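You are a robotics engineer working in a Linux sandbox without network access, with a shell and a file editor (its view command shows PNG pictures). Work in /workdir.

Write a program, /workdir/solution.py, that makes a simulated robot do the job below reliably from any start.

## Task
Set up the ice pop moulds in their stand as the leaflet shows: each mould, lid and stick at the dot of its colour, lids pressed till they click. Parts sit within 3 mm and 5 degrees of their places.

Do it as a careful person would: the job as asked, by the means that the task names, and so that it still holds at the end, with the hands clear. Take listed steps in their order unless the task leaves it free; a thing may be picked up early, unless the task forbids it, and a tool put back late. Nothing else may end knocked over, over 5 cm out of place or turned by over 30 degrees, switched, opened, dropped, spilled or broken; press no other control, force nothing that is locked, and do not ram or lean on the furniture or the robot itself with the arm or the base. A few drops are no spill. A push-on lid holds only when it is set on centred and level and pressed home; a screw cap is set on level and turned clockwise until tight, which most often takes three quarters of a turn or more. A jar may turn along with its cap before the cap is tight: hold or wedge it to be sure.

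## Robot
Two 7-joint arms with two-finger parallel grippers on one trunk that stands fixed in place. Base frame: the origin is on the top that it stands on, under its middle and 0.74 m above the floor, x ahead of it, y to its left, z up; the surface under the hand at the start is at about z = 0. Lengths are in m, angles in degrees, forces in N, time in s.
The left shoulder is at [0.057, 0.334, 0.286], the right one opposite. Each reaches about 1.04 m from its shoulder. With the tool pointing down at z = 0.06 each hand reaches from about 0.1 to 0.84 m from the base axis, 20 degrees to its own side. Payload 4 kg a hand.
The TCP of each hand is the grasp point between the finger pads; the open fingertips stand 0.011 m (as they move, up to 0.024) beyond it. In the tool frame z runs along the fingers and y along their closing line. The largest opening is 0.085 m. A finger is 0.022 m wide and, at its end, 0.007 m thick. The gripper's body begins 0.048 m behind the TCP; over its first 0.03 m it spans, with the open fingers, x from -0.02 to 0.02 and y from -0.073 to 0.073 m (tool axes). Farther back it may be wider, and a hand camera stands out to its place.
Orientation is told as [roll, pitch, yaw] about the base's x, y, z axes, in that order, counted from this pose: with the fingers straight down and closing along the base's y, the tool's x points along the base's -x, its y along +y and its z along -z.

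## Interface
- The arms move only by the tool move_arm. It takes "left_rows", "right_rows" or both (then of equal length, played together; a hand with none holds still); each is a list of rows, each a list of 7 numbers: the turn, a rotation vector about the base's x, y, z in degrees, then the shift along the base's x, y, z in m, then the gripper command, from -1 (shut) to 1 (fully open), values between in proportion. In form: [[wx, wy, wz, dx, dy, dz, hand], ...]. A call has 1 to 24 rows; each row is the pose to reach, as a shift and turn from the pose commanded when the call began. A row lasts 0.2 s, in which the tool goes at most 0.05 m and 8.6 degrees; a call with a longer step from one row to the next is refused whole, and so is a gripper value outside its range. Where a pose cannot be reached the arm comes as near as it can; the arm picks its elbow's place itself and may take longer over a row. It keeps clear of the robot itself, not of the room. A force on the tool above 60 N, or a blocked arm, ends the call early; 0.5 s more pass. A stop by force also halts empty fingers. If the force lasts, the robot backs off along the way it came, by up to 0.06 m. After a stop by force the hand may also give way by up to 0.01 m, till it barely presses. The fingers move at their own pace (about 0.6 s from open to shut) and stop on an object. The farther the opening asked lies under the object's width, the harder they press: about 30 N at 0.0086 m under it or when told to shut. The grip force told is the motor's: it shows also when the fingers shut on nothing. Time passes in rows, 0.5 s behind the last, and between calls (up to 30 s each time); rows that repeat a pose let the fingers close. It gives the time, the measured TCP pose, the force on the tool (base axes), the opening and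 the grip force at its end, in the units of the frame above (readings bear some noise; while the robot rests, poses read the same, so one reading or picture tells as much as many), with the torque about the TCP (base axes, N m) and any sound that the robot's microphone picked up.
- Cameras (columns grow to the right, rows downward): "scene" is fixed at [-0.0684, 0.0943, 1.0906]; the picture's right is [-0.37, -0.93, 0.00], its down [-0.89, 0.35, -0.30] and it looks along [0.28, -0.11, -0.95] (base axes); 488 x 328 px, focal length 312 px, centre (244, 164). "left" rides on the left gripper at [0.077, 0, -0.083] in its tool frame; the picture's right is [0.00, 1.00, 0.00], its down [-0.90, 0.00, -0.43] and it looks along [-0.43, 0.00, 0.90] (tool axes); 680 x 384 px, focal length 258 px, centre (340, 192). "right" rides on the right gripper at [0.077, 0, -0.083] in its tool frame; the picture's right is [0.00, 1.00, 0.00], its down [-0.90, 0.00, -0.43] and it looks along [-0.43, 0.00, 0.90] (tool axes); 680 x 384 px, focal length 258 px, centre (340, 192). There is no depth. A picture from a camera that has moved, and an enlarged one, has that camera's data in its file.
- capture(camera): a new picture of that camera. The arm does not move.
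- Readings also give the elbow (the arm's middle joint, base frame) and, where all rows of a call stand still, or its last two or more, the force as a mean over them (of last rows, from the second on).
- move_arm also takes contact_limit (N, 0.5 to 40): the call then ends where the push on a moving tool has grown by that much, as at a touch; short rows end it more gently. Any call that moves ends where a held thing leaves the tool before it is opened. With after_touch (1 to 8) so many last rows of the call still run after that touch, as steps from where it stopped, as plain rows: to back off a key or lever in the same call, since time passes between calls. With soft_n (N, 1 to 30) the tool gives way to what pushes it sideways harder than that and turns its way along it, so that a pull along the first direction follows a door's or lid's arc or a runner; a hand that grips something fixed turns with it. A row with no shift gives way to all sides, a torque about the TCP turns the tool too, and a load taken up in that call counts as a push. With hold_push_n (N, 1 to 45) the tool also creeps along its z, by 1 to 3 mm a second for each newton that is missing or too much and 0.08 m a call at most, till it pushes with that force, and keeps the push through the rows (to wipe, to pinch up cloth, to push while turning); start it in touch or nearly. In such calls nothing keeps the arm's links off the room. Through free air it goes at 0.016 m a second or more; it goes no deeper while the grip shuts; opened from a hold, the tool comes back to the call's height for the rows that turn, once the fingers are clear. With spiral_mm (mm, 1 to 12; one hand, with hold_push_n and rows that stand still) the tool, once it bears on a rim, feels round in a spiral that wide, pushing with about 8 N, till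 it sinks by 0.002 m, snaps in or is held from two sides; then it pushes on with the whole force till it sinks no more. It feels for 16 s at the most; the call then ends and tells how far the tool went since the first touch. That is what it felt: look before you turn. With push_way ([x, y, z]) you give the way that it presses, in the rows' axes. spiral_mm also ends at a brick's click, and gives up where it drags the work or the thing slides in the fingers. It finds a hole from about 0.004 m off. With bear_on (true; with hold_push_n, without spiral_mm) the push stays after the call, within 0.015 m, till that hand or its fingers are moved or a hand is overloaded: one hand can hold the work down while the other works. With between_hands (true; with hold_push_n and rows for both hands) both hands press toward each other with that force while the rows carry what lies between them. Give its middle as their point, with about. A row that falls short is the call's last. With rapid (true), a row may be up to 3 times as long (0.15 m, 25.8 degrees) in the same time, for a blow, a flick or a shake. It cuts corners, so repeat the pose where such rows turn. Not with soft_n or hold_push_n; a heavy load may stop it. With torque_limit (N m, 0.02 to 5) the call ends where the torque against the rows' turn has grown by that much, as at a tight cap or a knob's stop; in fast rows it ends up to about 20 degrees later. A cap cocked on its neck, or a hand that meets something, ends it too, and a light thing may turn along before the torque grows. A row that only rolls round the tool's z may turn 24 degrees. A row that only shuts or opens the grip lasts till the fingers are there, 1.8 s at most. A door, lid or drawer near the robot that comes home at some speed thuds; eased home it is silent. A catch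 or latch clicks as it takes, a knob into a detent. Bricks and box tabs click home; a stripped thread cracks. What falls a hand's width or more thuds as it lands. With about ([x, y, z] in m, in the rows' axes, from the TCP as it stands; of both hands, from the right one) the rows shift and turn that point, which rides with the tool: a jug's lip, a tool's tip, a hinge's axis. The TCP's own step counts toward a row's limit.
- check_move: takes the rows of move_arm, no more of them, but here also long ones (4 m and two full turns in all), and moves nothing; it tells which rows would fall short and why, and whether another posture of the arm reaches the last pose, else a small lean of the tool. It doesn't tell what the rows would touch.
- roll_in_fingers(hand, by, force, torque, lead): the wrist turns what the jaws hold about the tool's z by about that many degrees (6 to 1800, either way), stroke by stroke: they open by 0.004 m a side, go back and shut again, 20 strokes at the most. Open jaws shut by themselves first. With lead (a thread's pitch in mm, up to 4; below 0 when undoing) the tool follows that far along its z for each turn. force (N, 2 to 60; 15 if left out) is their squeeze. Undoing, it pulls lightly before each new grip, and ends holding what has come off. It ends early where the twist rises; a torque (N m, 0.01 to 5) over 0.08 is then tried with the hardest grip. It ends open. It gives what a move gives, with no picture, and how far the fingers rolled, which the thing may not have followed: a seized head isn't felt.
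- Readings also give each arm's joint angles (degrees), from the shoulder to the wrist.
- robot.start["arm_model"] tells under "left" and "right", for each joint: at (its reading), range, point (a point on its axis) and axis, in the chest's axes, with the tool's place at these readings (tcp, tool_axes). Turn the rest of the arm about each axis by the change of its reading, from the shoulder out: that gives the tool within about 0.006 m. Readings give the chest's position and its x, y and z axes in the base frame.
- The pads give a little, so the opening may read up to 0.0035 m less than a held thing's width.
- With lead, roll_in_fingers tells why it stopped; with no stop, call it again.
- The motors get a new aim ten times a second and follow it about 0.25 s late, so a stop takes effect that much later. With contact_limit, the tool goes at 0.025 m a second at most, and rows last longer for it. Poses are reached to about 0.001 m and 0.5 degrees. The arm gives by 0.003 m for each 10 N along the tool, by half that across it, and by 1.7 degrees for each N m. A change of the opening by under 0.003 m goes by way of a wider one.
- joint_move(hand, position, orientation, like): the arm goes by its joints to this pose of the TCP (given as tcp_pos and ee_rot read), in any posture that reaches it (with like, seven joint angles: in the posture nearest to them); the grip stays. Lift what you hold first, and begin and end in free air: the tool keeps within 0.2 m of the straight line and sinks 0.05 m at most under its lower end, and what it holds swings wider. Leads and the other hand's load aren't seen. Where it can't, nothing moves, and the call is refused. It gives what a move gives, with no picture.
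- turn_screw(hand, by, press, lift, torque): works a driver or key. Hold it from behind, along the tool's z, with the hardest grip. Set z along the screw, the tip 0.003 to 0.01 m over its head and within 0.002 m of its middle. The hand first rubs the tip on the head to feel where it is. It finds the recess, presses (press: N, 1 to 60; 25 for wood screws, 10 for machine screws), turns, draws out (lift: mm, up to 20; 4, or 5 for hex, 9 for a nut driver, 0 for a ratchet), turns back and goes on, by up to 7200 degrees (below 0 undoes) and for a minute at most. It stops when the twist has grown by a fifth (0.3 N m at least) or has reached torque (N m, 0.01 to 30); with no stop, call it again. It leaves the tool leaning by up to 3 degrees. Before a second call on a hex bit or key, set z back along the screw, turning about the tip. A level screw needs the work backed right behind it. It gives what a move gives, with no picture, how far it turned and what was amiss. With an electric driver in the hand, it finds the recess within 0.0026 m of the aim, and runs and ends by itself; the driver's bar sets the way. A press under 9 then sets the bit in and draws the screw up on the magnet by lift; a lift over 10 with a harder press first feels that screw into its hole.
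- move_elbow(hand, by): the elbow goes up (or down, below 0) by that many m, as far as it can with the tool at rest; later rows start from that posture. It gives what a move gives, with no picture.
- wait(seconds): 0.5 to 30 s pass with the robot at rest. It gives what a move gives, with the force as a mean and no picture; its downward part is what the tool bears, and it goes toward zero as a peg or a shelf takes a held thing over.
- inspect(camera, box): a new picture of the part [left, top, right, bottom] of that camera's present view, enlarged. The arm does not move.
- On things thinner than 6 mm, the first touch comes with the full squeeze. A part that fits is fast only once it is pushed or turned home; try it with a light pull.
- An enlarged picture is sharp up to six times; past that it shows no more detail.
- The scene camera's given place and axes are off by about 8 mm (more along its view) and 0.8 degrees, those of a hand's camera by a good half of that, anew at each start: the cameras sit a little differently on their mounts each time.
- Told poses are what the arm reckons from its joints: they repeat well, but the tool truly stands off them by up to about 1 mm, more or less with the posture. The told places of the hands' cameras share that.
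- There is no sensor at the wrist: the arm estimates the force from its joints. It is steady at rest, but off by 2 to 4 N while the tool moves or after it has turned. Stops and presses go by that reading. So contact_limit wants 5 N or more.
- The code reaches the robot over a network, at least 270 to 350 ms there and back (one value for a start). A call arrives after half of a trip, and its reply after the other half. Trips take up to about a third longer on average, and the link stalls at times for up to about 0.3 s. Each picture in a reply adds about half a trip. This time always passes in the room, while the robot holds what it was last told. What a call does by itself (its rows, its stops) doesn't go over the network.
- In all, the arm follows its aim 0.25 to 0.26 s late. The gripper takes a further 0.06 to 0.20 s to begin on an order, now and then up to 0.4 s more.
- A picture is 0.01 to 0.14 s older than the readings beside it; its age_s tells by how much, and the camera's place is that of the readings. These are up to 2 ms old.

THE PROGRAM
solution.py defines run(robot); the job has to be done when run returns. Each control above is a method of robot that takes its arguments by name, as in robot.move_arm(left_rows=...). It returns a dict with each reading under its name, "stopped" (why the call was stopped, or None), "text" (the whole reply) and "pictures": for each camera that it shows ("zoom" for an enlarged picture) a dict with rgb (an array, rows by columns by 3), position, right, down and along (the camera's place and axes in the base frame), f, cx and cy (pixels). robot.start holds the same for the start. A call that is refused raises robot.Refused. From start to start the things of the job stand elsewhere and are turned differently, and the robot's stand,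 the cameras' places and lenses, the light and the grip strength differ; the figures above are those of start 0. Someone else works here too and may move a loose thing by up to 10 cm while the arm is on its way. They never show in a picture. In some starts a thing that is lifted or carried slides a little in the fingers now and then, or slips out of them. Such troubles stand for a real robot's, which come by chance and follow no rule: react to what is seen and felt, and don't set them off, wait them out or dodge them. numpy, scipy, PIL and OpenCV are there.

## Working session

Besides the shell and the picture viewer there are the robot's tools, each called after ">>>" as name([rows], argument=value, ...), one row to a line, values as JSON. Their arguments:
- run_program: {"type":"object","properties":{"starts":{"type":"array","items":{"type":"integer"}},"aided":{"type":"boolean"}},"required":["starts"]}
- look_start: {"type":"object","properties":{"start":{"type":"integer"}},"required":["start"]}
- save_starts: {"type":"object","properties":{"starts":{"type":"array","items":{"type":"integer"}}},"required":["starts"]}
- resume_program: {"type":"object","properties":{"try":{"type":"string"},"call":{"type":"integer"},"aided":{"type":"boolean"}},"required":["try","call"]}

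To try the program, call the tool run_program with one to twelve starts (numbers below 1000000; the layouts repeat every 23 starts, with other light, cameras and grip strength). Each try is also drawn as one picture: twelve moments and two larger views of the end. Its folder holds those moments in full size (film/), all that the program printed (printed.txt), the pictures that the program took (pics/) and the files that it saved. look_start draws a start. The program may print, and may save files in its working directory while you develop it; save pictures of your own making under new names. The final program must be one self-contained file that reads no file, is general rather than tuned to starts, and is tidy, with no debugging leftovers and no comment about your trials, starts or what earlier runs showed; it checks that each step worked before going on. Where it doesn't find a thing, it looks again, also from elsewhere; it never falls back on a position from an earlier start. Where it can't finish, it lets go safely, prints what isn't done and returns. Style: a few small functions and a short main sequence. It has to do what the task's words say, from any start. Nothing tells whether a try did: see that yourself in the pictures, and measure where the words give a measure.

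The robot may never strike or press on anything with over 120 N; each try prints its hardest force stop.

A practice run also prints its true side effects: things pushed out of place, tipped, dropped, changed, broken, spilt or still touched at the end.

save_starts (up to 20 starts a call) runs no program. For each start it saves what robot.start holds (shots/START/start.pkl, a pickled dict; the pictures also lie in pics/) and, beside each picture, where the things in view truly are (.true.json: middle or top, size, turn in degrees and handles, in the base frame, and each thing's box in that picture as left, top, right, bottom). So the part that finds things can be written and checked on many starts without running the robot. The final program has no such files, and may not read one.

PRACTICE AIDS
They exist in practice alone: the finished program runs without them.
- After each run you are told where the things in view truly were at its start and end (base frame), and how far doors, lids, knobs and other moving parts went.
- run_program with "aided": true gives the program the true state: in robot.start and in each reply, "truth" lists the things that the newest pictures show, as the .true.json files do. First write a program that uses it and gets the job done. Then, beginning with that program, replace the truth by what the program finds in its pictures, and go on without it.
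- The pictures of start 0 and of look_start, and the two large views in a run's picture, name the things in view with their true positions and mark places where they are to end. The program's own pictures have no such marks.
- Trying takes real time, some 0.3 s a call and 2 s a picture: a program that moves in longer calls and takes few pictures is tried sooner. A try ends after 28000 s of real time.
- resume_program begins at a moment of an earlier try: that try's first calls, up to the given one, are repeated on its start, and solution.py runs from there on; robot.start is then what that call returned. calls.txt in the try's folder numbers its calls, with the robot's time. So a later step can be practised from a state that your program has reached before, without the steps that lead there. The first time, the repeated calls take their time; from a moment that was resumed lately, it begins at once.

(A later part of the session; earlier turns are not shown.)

>>> run_program(starts=[23,24,27,32,36,38], aided=true)

```text
start 23: the program ran to its end; ended at 1244 s after 626 calls; force stops 0; side effects: none; picture: runs/021_start23/film.png
truly, at the start (base frame, m): mould stand middle [0.278, -0.103, 0.043], turned -93.0 degrees; slotted plate middle [0.396, -0.109, 0.005], turned -86.0 degrees; red mould middle [0.348, 0.111, 0.042], turned -174.0 degrees; red stick middle [0.463, -0.512, 0.06], turned -86.0 degrees; orange mould middle [0.267, 0.164, 0.042], turned 15.0 degrees; orange stick middle [0.458, -0.438, 0.06], turned -86.0 degrees; yellow mould middle [0.348, 0.281, 0.042], turned -107.0 degrees; yellow stick middle [0.466, -0.546, 0.06], turned -86.0 degrees; green mould middle [0.101, 0.127, 0.042], turned 60.0 degrees; green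 stick middle [0.452, -0.365, 0.06], turned -86.0 degrees; blue mould middle [0.433, 0.174, 0.042], turned -145.0 degrees; blue stick middle [0.46, -0.475, 0.06], turned -86.0 degrees; purple mould middle [0.195, 0.234, 0.042], turned 128.0 degrees; purple stick middle [0.455, -0.402, 0.06], turned -86.0 degrees; orange lid middle [0.378, -0.505, 0.011], turned -59.0 degrees; yellow lid middle [0.198, -0.312, 0.011], turned 57.0 degrees
truly, at the end (base frame, m): mould stand middle [0.278, -0.103, 0.043], turned -93.0 degrees; slotted plate middle [0.282, -0.103, 0.079], turned 87.0 degrees; red mould middle [0.286, 0.011, 0.053], turned 87.0 degrees; red stick middle [0.287, 0.011, 0.092], turned -93.0 degrees; orange mould middle [0.284, -0.034, 0.053], turned -93.0 degrees; orange stick middle [0.285, -0.034, 0.092], turned -94.0 degrees; yellow mould middle [0.283, -0.079, 0.053], turned -92.0 degrees; yellow stick middle [0.283, -0.079, 0.092], turned 90.0 degrees; green mould middle [0.281, -0.126, 0.053], turned 87.0 degrees; green stick middle [0.281, -0.126, 0.092], turned -93.0 degrees; blue mould middle [0.278, -0.172, 0.053], turned -92.0 degrees; blue stick middle [0.279, -0.172, 0.092], turned -92.0 degrees; purple mould middle [0.277, -0.218, 0.053], turned -93.0 degrees; purple stick middle [0.277, -0.218, 0.092], turned -93.0 degrees; red lid middle [0.286, 0.011, 0.1], turned 87.0 degrees; orange lid middle [0.284, -0.034, 0.1], turned 87.0 degrees
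plate: the stand is not where it was
yellow mould: the stand is not where it was
orange lid: the stand is not where it was
yellow stick: it is not between the fingers
All parts are in place.
t 1244 real 1303 cpu 71 calls 626

start 24: the program ran to its end; ended at 9675 s after 4176 calls; force stops 0; side effects: none; picture: runs/021_start24/film.png
truly, at the start (base frame, m): mould stand middle [0.275, -0.011, 0.043], turned -93.0 degrees; slotted plate middle [0.396, -0.028, 0.005], turned -96.0 degrees; red mould middle [0.407, 0.213, 0.042], turned -129.0 degrees; red stick middle [0.429, -0.383, 0.06], turned -104.0 degrees; orange mould middle [0.096, 0.131, 0.042], turned 31.0 degrees; orange stick middle [0.447, -0.312, 0.06], turned -104.0 degrees; yellow mould middle [0.276, 0.413, 0.042], turned 79.0 degrees; yellow stick middle [0.42, -0.416, 0.06], turned -104.0 degrees; green mould middle [0.147, 0.198, 0.042], turned 94.0 degrees; green stick middle [0.465, -0.24, 0.06], turned -104.0 degrees; blue mould middle [0.284, 0.291, 0.042], turned -124.0 degrees; blue stick middle [0.438, -0.347, 0.06], turned -104.0 degrees; purple mould middle [0.166, 0.342, 0.042], turned 72.0 degrees; purple stick middle [0.456, -0.276, 0.06], turned -104.0 degrees; red lid middle [0.153, -0.284, 0.011], turned -113.0 degrees; orange lid middle [0.286, -0.42, 0.011], turned 143.0 degrees
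truly, at the end (base frame, m): mould stand middle [0.277, -0.011, 0.043], turned -92.0 degrees; slotted plate middle [0.284, -0.012, 0.085], turned -91.0 degrees; red mould middle [0.287, 0.102, 0.055], turned 89.0 degrees; red stick middle [0.429, -0.383, 0.06], turned -104.0 degrees; orange mould middle [0.285, 0.056, 0.057], turned 89.0 degrees; orange stick middle [0.447, -0.312, 0.06], turned -104.0 degrees; yellow mould middle [0.284, 0.01, 0.058], turned -91.0 degrees; yellow stick middle [0.42, -0.417, 0.06], turned -104.0 degrees; green mould middle [0.207, 0.077, 0.042], turned 173.0 degrees; green stick middle [0.465, -0.24, 0.06], turned -104.0 degrees; blue mould middle [0.291, 0.292, 0.042], turned -124.0 degrees; blue stick middle [0.438, -0.347, 0.06], turned -104.0 degrees; purple mould middle [0.468, 0.341, 0.042], turned -5.0 degrees; purple stick middle [0.456, -0.276, 0.06], turned -104.0 degrees; red lid middle [0.453, -0.193, 0.011], turned -125.0 degrees; yellow lid middle [0.485, -0.489, 0.011], turned -103.0 degrees
stand is not where it was
blue mould: the stand is not where it was
blue mould: the stand is not where it was
blue mould: the stand is not where it was
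blue mould: the stand is not where it was
blue mould: the stand is not where it was
blue mould: the stand is not where it was
blue mould: the stand is not where it was
blue mould: the stand is not where it was
blue mould: the stand is not where it was
purple mould: the stand is not where it was
purple mould: the stand is not where it was
purple mould: the stand is not where it was
purple mould: the stand is not where it was
purple mould: the stand is not where it was
purple mould: the stand is not where it was
purple mould: the stand is not where it was
red lid: the stand is not where it was
red lid: the stand is not where it was
red lid: the stand is not where it was
red lid: the stand is not where it was
red lid: the stand is not where it was
red lid: no hand can get at it
orange lid: it is not where it was
orange lid: the stand is not where it was
orange lid: the stand is not where it was
orange lid: the stand is not where it was
orange lid: the stand is not where it was
orange lid: the stand is not where it was
orange lid: the stand is not where it was
orange lid: it is not where it was
yellow lid: the stand is not where it was
yellow lid: the stand is not where it was
yellow lid: the stand is not where it was
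yellow lid: the stand is not where it was
yellow lid: the stand is not where it was
yellow lid: the stand is not where it was
yellow lid: the stand is not where it was
yellow lid: there is no clear way for the right hand
yellow lid: the stand is not where it was
red lid: no hand can get at it
red lid: no hand can get at it
orange lid: the stand is not where it was
orange lid: there is no clear way for the left hand
orange lid: the stand is not where it was
orange lid: the stand is not where it was
orange lid: the stand is not where it was
orange lid: the stand is not where it was
orange lid: the stand is not where it was
yellow lid: the stand is not where it was
yellow lid: the stand is not where it was
yellow lid: the stand is not where it was
yellow lid: the stand is not where it was
yellow lid: the stand is not where it was
yellow lid: the stand is not where it was
Not in place: green mould, blue mould, purple mould, red lid, orange lid, yellow lid, green lid, blue lid, purple lid, red stick, orange stick, yellow stick, green stick, blue stick, purple stick
t 9675 real 12603 cpu 924 calls 4176

start 27: the program ran to its end; ended at 4114 s after 1899 calls; force stops 2, the hardest at 109 N; side effects: none; picture: runs/021_start27/film.png
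truly, at the start (base frame, m): mould stand middle [0.228, -0.066, 0.043], turned -92.0 degrees; slotted plate middle [0.39, -0.08, 0.005], turned -90.0 degrees; red mould middle [0.383, 0.119, 0.042], turned 61.0 degrees; red stick middle [0.455, -0.462, 0.06], turned -99.0 degrees; orange mould middle [0.111, 0.056, 0.042], turned 160.0 degrees; orange stick middle [0.466, -0.389, 0.06], turned -99.0 degrees; yellow mould middle [0.361, 0.271, 0.042], turned -41.0 degrees; yellow stick middle [0.45, -0.496, 0.06], turned -99.0 degrees; green mould middle [0.08, 0.199, 0.042], turned -132.0 degrees; green stick middle [0.478, -0.315, 0.06], turned -99.0 degrees; blue mould middle [0.26, 0.156, 0.042], turned -45.0 degrees; blue stick middle [0.461, -0.425, 0.06], turned -99.0 degrees; purple mould middle [0.243, 0.319, 0.042], turned -60.0 degrees; purple stick middle [0.472, -0.352, 0.06], turned -99.0 degrees; red lid middle [0.28, -0.302, 0.011], turned -27.0 degrees; orange lid middle [0.384, -0.521, 0.011], turned 4.0 degrees
truly, at the end (base frame, m): mould stand middle [0.228, -0.066, 0.043], turned -92.0 degrees; slotted plate middle [0.232, -0.066, 0.079], turned 88.0 degrees; red mould middle [0.235, 0.048, 0.053], turned 88.0 degrees; orange mould middle [0.233, 0.003, 0.053], turned 88.0 degrees; orange stick middle [0.233, 0.003, 0.092], turned -92.0 degrees; yellow mould middle [0.232, -0.042, 0.053], turned -93.0 degrees; yellow stick middle [0.232, -0.042, 0.092], turned -92.0 degrees; green mould middle [0.23, -0.088, 0.053], turned 88.0 degrees; green stick middle [0.23, -0.088, 0.092], turned -92.0 degrees; blue mould middle [0.229, -0.135, 0.053], turned -92.0 degrees; blue stick middle [0.229, -0.135, 0.092], turned -92.0 degrees; purple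 mould middle [0.227, -0.181, 0.053], turned -92.0 degrees; purple stick middle [0.227, -0.181, 0.092], turned -92.0 degrees; red lid middle [0.235, 0.048, 0.1], turned 88.0 degrees; orange lid middle [0.233, 0.003, 0.1], turned 88.0 degrees; yellow lid middle [0.232, -0.042, 0.1], turned 88.0 degrees
plate: it is not where it was
plate: it is not between the fingers
orange mould: the stand is not where it was
yellow mould: the stand is not where it was
red lid: the stand is not where it was
red lid: the stand is not where it was
red lid: the stand is not where it was
red lid: the stand is not where it was
red lid: the stand is not where it was
red lid: the stand is not where it was
red lid: the stand is not where it was
red lid: the stand is not where it was
red lid: the stand is not where it was
orange lid: the stand is not where it was
orange lid: the stand is not where it was
orange lid: the stand is not where it was
orange lid: the stand is not where it was
orange lid: the stand is not where it was
orange lid: it is not where it was
red stick: it is not between the fingers
red stick: it is not to be seen
orange stick: it is not where it was
green stick: it is not where it was
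red stick: it is not to be seen
Not in place: red stick
t 4114 real 4742 cpu 378 calls 1899

start 32: the program ran to its end; ended at 1578 s after 797 calls; force stops 0; side effects: none; picture: runs/021_start32/film.png
truly, at the start (base frame, m): mould stand middle [0.261, -0.08, 0.043], turned -90.0 degrees; slotted plate middle [0.402, -0.083, 0.005], turned -91.0 degrees; red mould middle [0.263, 0.157, 0.042], turned 141.0 degrees; red stick middle [0.446, -0.448, 0.06], turned -84.0 degrees; orange mould middle [0.12, 0.053, 0.042], turned -39.0 degrees; orange stick middle [0.438, -0.375, 0.06], turned -84.0 degrees; yellow mould middle [0.276, 0.356, 0.042], turned -113.0 degrees; yellow stick middle [0.45, -0.482, 0.06], turned -84.0 degrees; green stick middle [0.429, -0.301, 0.06], turned -84.0 degrees; blue mould middle [0.387, 0.276, 0.042], turned -115.0 degrees; blue stick middle [0.442, -0.411, 0.06], turned -84.0 degrees; purple mould middle [0.193, 0.254, 0.042], turned -110.0 degrees; purple stick middle [0.433, -0.338, 0.06], turned -84.0 degrees; red lid middle [0.236, -0.379, 0.011], turned 42.0 degrees; orange lid middle [0.261, -0.302, 0.011], turned -55.0 degrees; yellow lid middle [0.026, -0.204, 0.011], turned 67.0 degrees
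truly, at the end (base frame, m): mould stand middle [0.261, -0.08, 0.043], turned -90.0 degrees; slotted plate middle [0.265, -0.079, 0.079], turned -90.0 degrees; red mould middle [0.264, 0.036, 0.053], turned 90.0 degrees; orange mould middle [0.264, -0.01, 0.053], turned -90.0 degrees; green mould middle [0.264, -0.102, 0.053], turned 90.0 degrees; blue mould middle [0.265, -0.148, 0.053], turned 90.0 degrees; blue stick middle [0.265, -0.148, 0.092], turned -90.0 degrees; purple mould middle [0.266, -0.194, 0.053], turned -90.0 degrees; purple stick middle [0.266, -0.194, 0.092], turned -89.0 degrees; red lid middle [0.264, 0.036, 0.1], turned 90.0 degrees; orange lid middle [0.264, -0.01, 0.1], turned -90.0 degrees; yellow lid middle [0.265, -0.057, 0.1], turned -89.0 degrees; green lid middle [0.264, -0.102, 0.1], turned -89.0 degrees; blue lid middle [0.265, -0.148, 0.1], turned 90.0 degrees; purple lid middle [0.266, -0.194, 0.1], turned -89.0 degrees
plate: the stand is not where it was
red mould: the stand is not where it was
orange mould: the stand is not where it was
blue mould: it is not between the fingers
red lid: the stand is not where it was
orange stick: the stand is not where it was
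yellow stick: the stand is not where it was
All parts are in place.
t 1578 real 1729 cpu 121 calls 797

start 36: the program ran to its end; ended at 15473 s after 6685 calls; force stops 2, the hardest at 60 N; side effects: none; picture: runs/021_start36/film.png
truly, at the start (base frame, m): mould stand middle [0.237, 0.065, 0.043], turned -92.0 degrees; slotted plate middle [0.389, 0.088, 0.005], turned -96.0 degrees; red mould middle [0.354, 0.307, 0.042], turned 50.0 degrees; red stick middle [0.426, -0.323, 0.06], turned -95.0 degrees; orange mould middle [0.204, 0.28, 0.042], turned -108.0 degrees; orange stick middle [0.432, -0.249, 0.06], turned -95.0 degrees; yellow mould middle [0.291, 0.506, 0.042], turned -9.0 degrees; yellow stick middle [0.424, -0.357, 0.06], turned -95.0 degrees; green mould middle [0.172, 0.4, 0.042], turned -98.0 degrees; green stick middle [0.438, -0.176, 0.06], turned -95.0 degrees; blue mould middle [0.382, 0.415, 0.042], turned 68.0 degrees; blue stick middle [0.429, -0.286, 0.06], turned -95.0 degrees; purple mould middle [0.229, 0.465, 0.042], turned -96.0 degrees; purple stick middle [0.435, -0.212, 0.06], turned -95.0 degrees; red lid middle [0.238, -0.219, 0.011], turned 91.0 degrees; orange lid middle [0.266, -0.287, 0.011], turned 123.0 degrees
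truly, at the end (base frame, m): mould stand middle [0.237, 0.065, 0.043], turned -92.0 degrees; slotted plate middle [0.259, 0.063, 0.077], turned -99.0 degrees; red mould middle [0.273, 0.177, 0.052], turned -99.0 degrees; orange mould middle [0.267, 0.132, 0.052], turned -99.0 degrees; orange stick middle [0.499, -0.205, 0.004], turned -103.0 degrees; yellow mould middle [0.259, 0.085, 0.052], turned -99.0 degrees; yellow stick middle [0.427, 0.008, 0.004], turned -67.0 degrees; green mould middle [0.251, 0.04, 0.052], turned 81.0 degrees; blue mould middle [0.246, -0.006, 0.053], turned 81.0 degrees; blue stick middle [0.635, -0.011, 0.004], turned 112.0 degrees; purple mould middle [0.239, -0.05, 0.054], turned 81.0 degrees; purple stick middle [0.438, -0.215, 0.06], turned -95.0 degrees; red lid middle [0.244, 0.471, 0.011], turned -16.0 degrees; orange lid middle [0.272, 0.131, 0.099], turned -98.0 degrees; yellow lid middle [0.265, 0.085, 0.099], turned -99.0 degrees; green lid middle [0.258, 0.039, 0.099], turned -99.0 degrees
lipped out of the fingers
red lid: the stand is not where it was
purple lid: the stand is not where it was
purple lid: the stand is not where it was
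purple lid: the stand is not where it was
purple lid: the stand is not where it was
purple lid: the stand is not where it was
purple lid: the stand is not where it was
purple lid: the stand is not where it was
purple lid: the stand is not where it was
purple lid: the stand is not where it was
purple lid: the stand is not where it was
orange stick: its place doesn't show clearly
orange stick: the stand is not where it was
orange stick: the stand is not where it was
orange stick: the stand is not where it was
orange stick: the stand is not where it was
orange stick: the stand is not where it was
orange stick: the stand is not where it was
orange stick: it is not between the fingers
orange stick: the stand is not where it was
yellow stick: the stand is not where it was
yellow stick: the stand is not where it was
yellow stick: it is not between the fingers
yellow stick: it is not to be seen
green stick: the stand is not where it was
green stick: the stand is not where it was
green stick: its place doesn't show clearly
green stick: its place doesn't show clearly
green stick: its place doesn't show clearly
green stick: it doesn't go in
green stick: it doesn't go in
green stick: it doesn't go in
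green stick: it doesn't go in
blue stick: it doesn't go in
blue stick: it doesn't go in
blue stick: it is not where it was
blue stick: it doesn't go in
blue stick: it doesn't go in
blue stick: it is not between the fingers
blue stick: it doesn't go in
blue stick: it doesn't go in
blue stick: it doesn't go in
orange stick: it doesn't go in
orange stick: it doesn't go in
orange stick: it doesn't go in
orange stick: it doesn't go in
orange stick: it slipped out of the fingers
orange stick: it doesn't go in
orange stick: it is not between the fingers
orange stick: it is not between the fingers
yellow stick: it doesn't go in
yellow stick: it doesn't go in
green stick: it doesn't go in
green stick: it doesn't go in
green stick: it is not where it was
green stick: it is not to be seen
blue stick: it doesn't go in
blue stick: it doesn't go in
blue stick: it doesn't go in
blue stick: it doesn't go in
blue stick: it doesn't go in
blue stick: it doesn't go in
blue stick: it doesn't go in
Not in place: red lid, purple lid, red stick, orange stick, yellow stick, green stick, blue stick, purple stick
t 15473 real 21390 cpu 1840 calls 6685

start 38: the program ran to its end; ended at 998 s after 494 calls; force stops 0; side effects: none; picture: runs/021_start38/film.png
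truly, at the start (base frame, m): mould stand middle [0.424, -0.205, 0.043], turned -161.0 degrees; slotted plate middle [0.453, 0.006, 0.005], turned 0.0 degrees; red mould middle [0.222, -0.014, 0.042], turned -106.0 degrees; red stick middle [0.779, 0.031, 0.06], turned -34.0 degrees; orange mould middle [0.194, -0.212, 0.042], turned 166.0 degrees; orange stick middle [0.718, 0.072, 0.06], turned -34.0 degrees; yellow mould middle [0.116, -0.115, 0.042], turned -109.0 degrees; yellow stick middle [0.807, 0.011, 0.06], turned -34.0 degrees; green mould middle [0.2, -0.118, 0.042], turned -38.0 degrees; green stick middle [0.657, 0.114, 0.06], turned -34.0 degrees; blue mould middle [0.234, 0.042, 0.042], turned 92.0 degrees; blue stick middle [0.748, 0.052, 0.06], turned -34.0 degrees; purple mould middle [0.047, -0.231, 0.042], turned -88.0 degrees; purple stick middle [0.687, 0.093, 0.06], turned -34.0 degrees; red lid middle [0.746, -0.194, 0.011], turned -69.0 degrees; orange lid middle [0.864, -0.104, 0.011], turned 171.0 degrees
truly, at the end (base frame, m): mould stand middle [0.424, -0.205, 0.043], turned -161.0 degrees; slotted plate middle [0.426, -0.209, 0.079], turned 19.0 degrees; red mould middle [0.535, -0.171, 0.053], turned -161.0 degrees; red stick middle [0.535, -0.171, 0.092], turned -161.0 degrees; orange mould middle [0.492, -0.187, 0.053], turned -161.0 degrees; orange stick middle [0.492, -0.186, 0.092], turned 19.0 degrees; yellow mould middle [0.448, -0.201, 0.053], turned -161.0 degrees; yellow stick middle [0.448, -0.2, 0.092], turned -161.0 degrees; green mould middle [0.405, -0.217, 0.053], turned -161.0 degrees; green stick middle [0.405, -0.217, 0.092], turned -161.0 degrees; blue mould middle [0.361, -0.231, 0.053], turned 19.0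 degrees; blue stick middle [0.361, -0.231, 0.092], turned -161.0 degrees; purple mould middle [0.317, -0.247, 0.053], turned -161.0 degrees; purple stick middle [0.317, -0.248, 0.092], turned -161.0 degrees; red lid middle [0.535, -0.171, 0.1], turned -161.0 degrees; orange lid middle [0.492, -0.187, 0.1], turned 19.0 degrees
purple stick: it is not where it was
All parts are in place.
t 998 real 1056 cpu 70 calls 494
```

```bash
cd /workdir; ls; wc -l src/*.py; ls runs | tail -20
```

```text
__pycache__
dev
pics
runs
shots
solution.py
src
start0
  184 src/a_geometry.py
   73 src/b_parts.py
  224 src/c_fit.py
   60 src/d_kin.py
  202 src/e_search.py
  130 src/f_hand.py
  314 src/g_plan.py
  233 src/h_scene.py
  254 src/i_work.py
 1674 total
016_start2
016_start3
016_start5
016_start6
016_start8
017_start18
017_start19
017_start20
017_start21
017_start22
017_start7
018_start20
019_start7
020_start22
021_start23
021_start24
021_start27
021_start32
021_start36
021_start38
```

```bash
cd /workdir; cat src/h_scene.py
```

```text
# ---------------------------------------------------------------- what stands where

KINDS = {"plate": Kind(PLATE, 1.7, {0: 58}, 4.5, {0: 58}, [("y", 0, 0)], depth=12, play=0.8, doubt=2),
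         "mould": Kind(MOULD, 74, {0: 50, 90: 29}, 78, {0: 50, 90: 29}, [("y", 0, 0)], depth=72, play=0.8, doubt=8),
         "lid": Kind(LID, 11.2, {90: 14, 0: 24}, 8, {0: 50, 90: 29},
                     [("y", 0, 0), ("x", 38, 0), ("y", 38, 0), ("y", 122, 122)], depth=6, play=0.6, doubt=10),
         "stick": Kind(STICK, 89, {90: 6.4, 0: 14}, 95, {90: 6.4, 0: 14}, [], depth=74, play=1.2, doubt=1)}
SEAT_HEIGHTS = {"plate": 0.074, "mould": 0.011, "lid": 0.089, "stick": 0.037}
STATIONS = [[(0.36, 0.33, 90), (0.36, 0.2, 180), (0.36, 0.05, -90), (0.38, -0.1, 90)],
            [(0.28, 0.12, 130), (0.55, 0.05, -110), (0.58, 0.3, 180), (0.32, 0.42, -110)]]
VANTAGES = [shift(-0.03, 0.13, -0.2), shift(-0.08, 0, -0.18), shift(-0.03, -0.13, -0.2), shift(0.09, 0, -0.19)]


class Part(Thing):
    """A thing to be fitted onto its `support`; `home` is its place in the stand's frame."""

    def __init__(self, name, paint, support):
        self.kind = KINDS[name.split()[-1]]
        super().__init__(name, self.kind.shape, [paint])
        self.support, self.seated, self.origin = support, False, None
        self.home = shift(0, POST_Y * MM, SEAT_HEIGHTS[name.split()[-1]])


class Scene:
    """The two hands, the things on the table and where each was last seen."""

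    def __init__(self, robot):
        self.hands = [Hand(robot, name) for name in SIDE]
        self.leaflet = Thing("leaflet", LEAFLET, [LIGHT, GREY])
        self.stand = Thing("stand", STAND, [DARK, GREY])
        self.block = Thing("block", BLOCK, [WOOD])
        self.plate = Part("plate", LIGHT, self.stand)
        self.stages, supports = [[self.plate]], [self.plate] * 6
        for kind in ("mould", "lid", "stick"):
            supports = [Part(f"{colour} {kind}", paint, supports[paint]) for paint, colour in enumerate(COLOURS)]
            self.stages.append(supports)
        self.parts = sum(self.stages, [])
        self.things = [self.leaflet, self.plate, self.stand, self.block] + self.parts[1:]
        self.outline, self.slots = np.array([[1.0, 0.0, -2.0]]), None

    def bodies(self, *without):
        return COLUMNS + [(t.shape, t.pose) for t in self.things if t.pose is not None and t not in without]

    def seated(self):
        return [part for part in self.parts if part.seated]

    def missing(self):
        return [thing for thing in self.things if thing.pose is None]

    def rack(self):
        """The stand with all that is seated in it, as one thing."""
        shape = joined([(STAND, np.eye(4))] + [(part.shape, part.home) for part in self.seated()])
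        return Thing("rack", shape, self.stand.paints + [part.paints[0] for part in self.seated()])

    def place(self, thing, pose):
        """Notes a thing's new pose; what is seated goes with the stand."""
        thing.pose = pose
        for part in self.seated():
            part.pose = self.stand.pose @ part.home

    def other(self, hand):
        return self.hands[hand is self.hands[0]]

    def spaces(self, *without):
        """The room that each hand has while the other one is parked."""
        return [Space(hand, self.bodies(*without), PARKED, self.outline) for hand in self.hands]

    def travel(self, hand, goal):
        """Brings a hand to a tool pose: straight up over the loose things, across by the joints, straight down."""
        distance, angle = gap(hand.pose, goal)
        if distance > 0.03 or angle > 8:
            space = Space(hand, self.bodies(), self.other(hand).joints, self.outline)
            rise = space.free_rise(hand.pose, CRUISE)
            if rise > 5 * MM:
                hand.rise(rise)
            hand.trail = space.route(goal)
            for joints in hand.trail[1:]:
                hand.swing(joints)
        distance, angle = gap(hand.pose, goal)
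        if distance > 3 * MM or angle > 1:
            hand.go([goal])

    def park(self, hand):
        pose = forward(hand.side, PARKED)[0]
        if gap(hand.pose, pose)[0] > 0.03:
            self.travel(hand, pose)

    def visit(self, hand, tools, points=None):
        """Views from those of the tool poses that the hand can get to."""
        self.park(self.other(hand))
        views = []
        for tool in tools:
            with contextlib.suppress(Trouble):
                self.travel(hand, tool)
                views.append(hand.look(points))
        return views

    def stations(self, hand, places):
        """Tool poses high above the table, for wide views."""
        tools = [upright_tool(x, y * hand.side, 0.38, yaw * hand.side) for x, y, yaw in places]
        return [tool for tool in tools if overhang(self.outline, tool[:3, 3]) < -0.07]

    def locate(self, thing, views):
        """The pose of a thing that stands upright on the table, or of a stick in its block; None if not found."""
        screens = self.bodies(thing)
        if thing.shape is STICK:
            beds = [] if self.block.pose is None else [self.block.pose @ bed for bed in STICK_BEDS]
            return best_match(thing, beds, views, screens, 0.5)
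        if thing is not self.stand:
            return best_match(thing, likely_poses(thing, views, screens, self.outline), views, screens)
        rack, screens = self.rack(), self.bodies(thing, *self.seated())
        guesses = [guess @ twist for guess in likely_poses(rack, views, screens, self.outline)
                   for twist in (np.eye(4), HALF_TURN)]
        return best_match(rack, [g for g in guesses if thing.pose is None or gap(g, thing.pose)[1] < 90], views, screens)

    def namesakes(self, part):
        """The bodies that show a part's paint without being that part."""
        things = [t for t in self.things if t is not part and t.pose is not None]
        bodies = [(t.shape, t.pose) for t in things if t is self.leaflet or t.paints == part.paints]
        if part is not self.plate:
            bodies.append((DOT, self.stand.pose @ shift(*part.home[:2, 3])))
        return bodies + COLUMNS

    def examine(self, part, guess):
        """Looks closely at where a part may be, from several sides; returns its pose, however it lies, or None."""
        centre, reach = apply(guess, part.shape.middle), part.shape.radius + 0.02
        options = []
        for space, yaw in itertools.product(self.spaces(), range(0, 360, 45)):
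            tools = [upright_tool(*centre, yaw) @ vantage for vantage in VANTAGES]
            costs = np.minimum([space.reach_cost(tool, 0.01) for tool in tools], 6)
            options.append((costs.sum(), space.hand, list(itertools.compress(tools, costs < 6))))
        _, hand, tools = min(options, key=lambda option: option[0] + (option[1].pose[2, 3] > 0.5))
        hand.set_opening(FULL_OPENING)
        views = self.visit(hand, tools, centre + reach * np.vstack([np.eye(3), -np.eye(3)]))
        return any_pose(part, guess, views, self.bodies(part), self.namesakes(part)) if len(views) > 1 else None

    def has_moved(self, thing, views):
        """Whether the views show a thing's place well, but not the thing in it."""
        whole, screens = thing, self.bodies(thing)
        if thing is self.stand:
            whole, screens = self.rack(), self.bodies(thing, *self.seated())
        in_sight = whole.paint_seen(thing.pose, views, screens)[1] > 150
        return in_sight and best_match(whole, [thing.pose], views, screens, 1.0) is None

    def review(self, views):
        """Checks the loose things against new views: finds moved furniture anew and forgets moved parts."""
        for thing in self.things:
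            if thing in self.parts:
                if thing.pose is not None and not thing.seated and self.has_moved(thing, views):
                    thing.pose = None
            elif thing.pose is None or self.has_moved(thing, views):
                pose = self.locate(thing, views)
                if pose is not None:
                    self.place(thing, pose)

    def learn_slots(self, views):
        """Gives each part the slot that has the dot of its colour, if the views show the dots."""
        if self.slots is None and self.stand.pose is not None:
            self.slots = read_dots(self.stand.pose, views, self.bodies(self.stand))
            for part in self.parts[1:] * (self.slots is not None):
                part.home[0, 3] = SLOT_X[self.slots[part.paints[0]]] * MM

    def find(self, part, views):
        """The pose of a part that may have been moved or dropped; None if it isn't found."""
        upright = self.locate(part, views)
        if part.shape is STICK and upright is not None:
            return upright
        places = stray_paint(part, views, self.namesakes(part), self.outline)
        for guess in [upright] * (upright is not None) + [shift(*place - part.shape.middle) for place in places]:
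            pose = self.examine(part, guess)
            if pose is not None:
                return pose
        return None

    def search(self):
        """Looks the table over, from more and more places till everything is found."""
        views, first = [], min(self.hands, key=lambda hand: hand.pose[2, 3])
        for places, hand in itertools.product(STATIONS, (first, self.other(first))):
            views += self.visit(hand, self.stations(hand, places))
            if not views:
                continue
            self.review(views)
            self.learn_slots(views)
            for part in self.parts:
                if part.pose is None and self.slots is not None:
                    part.pose = self.find(part, views)
            if not self.missing():
                return

    def first_tour(self, hand):
        """A hand's views of the table and of its own pads, by which it learns how its camera sits and sees."""
        tools, fits = self.stations(hand, STATIONS[0]), []
        views = self.visit(hand, tools)
        for tool in reversed(tools):
            self.travel(hand, tool)
            close_up = hand.look(apply(hand.pose, pads(hand.opening + 0.02).points))
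            close_up.screens = []
            fits.append((*fit_pads(close_up, hand.opening), close_up))
            if fits[-1][1] > 0.75:
                break
        hand.correction, _, close_up = max(fits, key=lambda entry: entry[1])
        hand.balance = colour_balance(views)
        for view in views:
            view.camera = view.told @ hand.correction
            view.classify(hand.balance)
        return views, (pads(hand.opening), close_up.tool, close_up)

    def first_survey(self):
        """Tours the table with both hands, calibrates their cameras and finds the things."""
        for hand in self.hands:
            hand.rise(0.4 - hand.pose[2, 3])
            hand.set_opening(0.05)
        for hand in sorted(self.hands, key=lambda h: -h.side * h.pose[1, 3]):
            hand.swing(PARKED)
        tours, close_ups = zip(*[self.first_tour(hand) for hand in self.hands])
        views = tours[0] + tours[1]
        self.outline = table_outline(views)
        for thing in (self.leaflet, self.plate, self.stand):
            thing.pose = self.locate(thing, views)
        gauges = [(t.shape, t.pose) for t in (self.plate, self.stand) if t.pose is not None]
        for hand, own, close_up in zip(self.hands, tours, close_ups):
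            hand.correction = calibrate(hand.correction, [close_up], gauges, own)
            for view in own:
                view.camera = view.told @ hand.correction
        for thing in self.missing():
            thing.pose = self.locate(thing, views)
        self.learn_slots(views)
        if self.slots is None or any(thing not in self.parts for thing in self.missing()):
            self.search()
        if self.slots is None:
            raise Trouble("the stand and its dots are not found")
```

```bash
cd /workdir; cat src/i_work.py
```

```text
# ---------------------------------------------------------------- taking and fitting a part

DRAG, TOUCH, PRESS = 5.0, 8.0, 35.0
TRIES = 10


def sight(scene, hand, part, reach):
    """Measures a part that lies under the hand."""
    view, screens = hand.look(apply(part.pose, part.shape.points)), scene.bodies(part)
    pose, share = best_fit(settle(part.shape, raised(part.pose, rise * MM), [view], reach, part.kind.doubt, screens, slack)
                           for rise, slack in ((0, 1), (0, 5), (2, 5), (-2, 5)))
    if share < 0.6 or part.paint_seen(pose, [view], screens)[0] < 0.3:
        part.pose = None
        raise Trouble("it is not where it was")
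    part.pose = pose


def squared(held):
    """A part's pose in the tool frame, moved to lie flat against the pads and midway between them."""
    axis = held[:3, np.abs(held[1, :3]).argmax()]
    held = held.copy()
    held[:3, :3] = Rotation.from_rotvec(np.cross(axis * np.sign(axis[1]), [0, 1, 0])).as_matrix() @ held[:3, :3]
    held[1, 3] = 0.0
    return held


def check_hold(hand, plan):
    if abs(hand.opening - plan.grasp.width) > 4 * MM:
        raise Trouble("it is not between the fingers")


def approach(scene, part, plan):
    """Brings the hand to above a part, and measures the part from there."""
    hand = plan.space.hand
    scene.park(scene.other(hand))
    hand.set_opening(plan.opening)
    scene.travel(hand, raised(part.pose @ plan.grasp.tool, HOVER, plan.way))
    sight(scene, hand, part, 8)


def drag(scene, part, plan):
    """Sets the shut fingers on a part and draws it along the table."""
    hand, step = plan.space.hand, plan.goal @ inv(part.pose)
    approach(scene, part, plan)
    touch = part.pose @ plan.grasp.tool
    hand.follow([raised(touch, 0.03, plan.way), raised(touch, 0.005), raised(touch, -0.006)], contact_limit=TOUCH)
    if gap(hand.pose, touch)[0] > 5 * MM:
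        raise Trouble("the fingers don't come to bear on it")
    hand.follow([step @ hand.pose], speed=0.1, hold_push_n=DRAG, push_way=[0, 0, -1])
    hand.rise(HOVER)


def fetch(scene, part, plan):
    """Takes a part up, by pictures from above it and from around it."""
    hand, tool = plan.space.hand, plan.grasp.tool
    approach(scene, part, plan)
    hand.follow([raised(part.pose @ tool, 0.03, plan.way), part.pose @ tool], contact_limit=TOUCH)
    sight(scene, hand, part, 3)
    if gap(hand.pose, part.pose @ tool)[0] > 1.2 * MM:
        hand.follow([part.pose @ tool], contact_limit=TOUCH)
    if gap(hand.pose, part.pose @ tool)[0] > 3 * MM:
        raise Trouble("the fingers don't get round it")
    hand.load, hand.held = part, squared(inv(hand.pose) @ part.pose)
    part.origin, part.pose = part.pose, None
    hand.set_opening(0.0)
    check_hold(hand, plan)
    hand.go([raised(hand.pose, 0.045, plan.way)], speed=0.5)
    check_hold(hand, plan)


def measure_load(hand, view):
    """Finds how the part sits in the fingers, where it may have slid and turned."""
    pivot = view.tool @ shift(0, 0, tip_reach(hand.opening) - 6 * MM)
    last = inv(pivot) @ view.tool @ squared(hand.held)
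    starts = [(0, None)] + [(angle, [10, 0, 10, 0, 5, 0]) for angle in (0, 8, -8, 16, -16, 25, -25, 35, -35)]
    pose, share = best_fit(fit(hand.load.shape, pivot @ turn("y", angle) @ last, [view], [3, 0.7, 3, 0.5, 4, 0.4],
                               search, (), pivot) for angle, search in starts)
    if share < 0.65:
        raise Trouble("it doesn't show clearly in the fingers")
    hand.held = inv(view.tool) @ pose
    view.screens.append((hand.load.shape, pose))


def set_down(scene, plan, goal):
    """Lowers the held part onto the table, or back to where it was taken from, and lets go."""
    hand = plan.space.hand
    scene.travel(hand, raised(goal @ inv(hand.held), HOVER))
    check_hold(hand, plan)
    with contextlib.suppress(Trouble):
        measure_load(hand, hand.look(apply(hand.pose @ hand.held, hand.load.shape.points)))
    hand.follow([raised(goal @ inv(hand.held), height) for height in (0.04, -0.002)], contact_limit=TOUCH)
    hand.release(plan.opening)


def sight_stand(scene, hand, vantages):
    """Measures the stand from the given tool poses."""
    views = []
    for vantage in vantages:
        scene.travel(hand, vantage)
        views.append(hand.look())
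        views[-1].screens.append((hand.load.shape, hand.pose @ hand.held))
    pose, share = settle(scene.rack().shape, scene.stand.pose, views, 8, 3, scene.bodies(scene.stand, *scene.seated()))
    if share < 0.45:
        raise Trouble("the stand is not where it was")
    scene.place(scene.stand, pose)


def line_up(scene, part, plan):
    """Brings the held part to just above its support, by pictures of both; returns the pose it is to reach."""
    hand, support = plan.space.hand, part.support
    seat = inv(support.home) @ part.home if support is not scene.stand else part.home

    def over(height, aside=0.0):
        return raised(base @ seat @ shift(0, aside), part.kind.depth + height) @ inv(hand.held)

    base = support.pose
    sight_stand(scene, hand, [over(0.035, y) for y in ((-0.075, 0.075) if part is scene.plate else (0,))])
    base, views = support.pose, []
    scene.travel(hand, over(0.035))
    for attempt in range(5):
        check_hold(hand, plan)
        mouth = apply(raised(base @ seat, part.kind.depth), ring(0, 50, 70))
        views.append(hand.look(np.vstack([apply(hand.pose @ hand.held, part.shape.points), mouth])))
        measure_load(hand, views[-1])
        if part is not scene.plate:
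            searches = [None] + [[reach, reach, 0, 0, 0, 0.7 if support is scene.plate else 3] for reach in (3, 7)]
            base, share = best_fit(fit(support.shape, base, views, [2, 2, 0.7, 0.3, 0.3, 2], search,
                                       scene.bodies(support)) for search in searches)
            if share < 0.65:
                raise Trouble("its place doesn't show clearly")
        miss = apply(over(0.005) @ hand.held, part.shape.points) - apply(hand.pose @ hand.held, part.shape.points)
        if attempt and np.abs(miss[:, :2]).max() < part.kind.play:
            break
        hand.go([over(0.012), over(0.005)], contact_limit=TOUCH)
    return base @ seat


def insert(scene, part, plan):
    """Lowers the held part into its place and presses a lid till it clicks; returns the pose it has reached."""
    hand = plan.space.hand
    seat = line_up(scene, part, plan)
    home, hand.clicked = seat @ inv(hand.held), False
    hand.follow([raised(home, -0.006)], contact_limit=TOUCH)
    check_hold(hand, plan)
    if hand.pose[2, 3] > home[2, 3] + 3 * MM and not hand.clicked:
        raise Trouble("it doesn't go in")
    if part.shape is LID:
        touch = hand.pose
        hand.follow([raised(touch, -0.016)], contact_limit=PRESS / 2 if hand.clicked else PRESS)
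        hand.follow([touch])
        if not hand.clicked:
            raise Trouble("it doesn't click")
    return seat


def is_at(pose, seat):
    return pose is not None and any(gap(pose, goal)[0] < 3 * MM and gap(pose, goal)[1] < 4
                                    for goal in (seat, seat @ HALF_TURN))


def check_seat(scene, hand, part, seat):
    """Looks whether a part that was let go sits in its place; in doubt, from several sides."""
    view, screens = hand.look(apply(seat, part.shape.points)), scene.bodies(part)
    pose, share = best_fit(fit(part.shape, seat, [view], [1, 1, 2, 1, 1, 2], search, screens)
                           for search in (None, [3, 3, 5, 0, 0, 0]))
    if share < 0.6 or not is_at(pose, seat):
        pose = scene.examine(part, seat)
    if pose is None and part.paint_seen(seat, [view], screens)[0] > 0.5:
        pose = seat
    if not is_at(pose, seat):
        part.pose = pose
        raise Trouble("it doesn't sit in its place")


def fit_in(scene, part, plan):
    """Puts the held part in its place, with a second go if need be, lets go and checks that it stays there."""
    hand = plan.space.hand
    part.home = inv(scene.stand.pose) @ plan.goal
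    try:
        seat = insert(scene, part, plan)
    except Trouble:
        check_hold(hand, plan)
        hand.rise(max(0.0, plan.goal[2, 3] + part.kind.depth + 0.035 - (hand.pose @ hand.held)[2, 3]))
        seat = insert(scene, part, plan)
    hand.set_opening(plan.grasp.width + RELEASE)
    hand.load, part.pose = None, seat
    hand.follow([raised(hand.pose, 0.045)], speed=0.6)
    check_seat(scene, hand, part, seat)
    part.seated = True


def let_go(scene, plan):
    """After a mishap: puts back what the hand still holds, or else down, and draws the open hand away."""
    hand = plan.space.hand
    part = hand.load
    with contextlib.suppress(Trouble):
        if part:
            check_hold(hand, plan)
            set_down(scene, plan, part.origin)
            part.pose = part.origin
            return
    with contextlib.suppress(Trouble):
        if hand.load and hand.opening > 2 * MM:
            hand.follow([raised(hand.pose, -part.shape.lowest(hand.pose @ hand.held))], contact_limit=TOUCH)
    with contextlib.suppress(Trouble):
        hand.release(plan.opening)


def install(scene, part):
    """Brings a part to its place; after each mishap the table is looked over and a new plan is made."""
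    failed, unsure = [], False
    for _ in range(TRIES):
        plan = None
        try:
            if unsure or part.pose is None:
                scene.search()
            if part.pose is None:
                print(f"{part.name}: it is not to be seen")
                return
            plan, direct = choose(scene.spaces(part), part, scene.stand.pose @ part.home, failed)
            if plan.grasp.width == 0:
                drag(scene, part, plan)
            else:
                fetch(scene, part, plan)
                if direct:
                    return fit_in(scene, part, plan)
                set_down(scene, plan, plan.goal)
            part.pose, unsure = scene.examine(part, plan.goal), False
        except Trouble as trouble:
            print(f"{part.name}: {trouble}")
            if plan is None and unsure:
                return
            unsure = True
            if plan:
                let_go(scene, plan)
                failed.append(plan)


def run(robot):
    scene = Scene(robot)
    try:
        scene.first_survey()
        for stage in scene.stages:
            for part in stage + stage:
                if not part.seated and (part is scene.plate or part.support.seated):
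                    install(scene, part)
        for hand in scene.hands:
            scene.park(hand)
    except Trouble as trouble:
        print(f"Stopped: {trouble}")
    undone = [part.name for part in scene.parts if not part.seated]
    print("Not in place: " + ", ".join(undone) if undone else "All parts are in place.")
```

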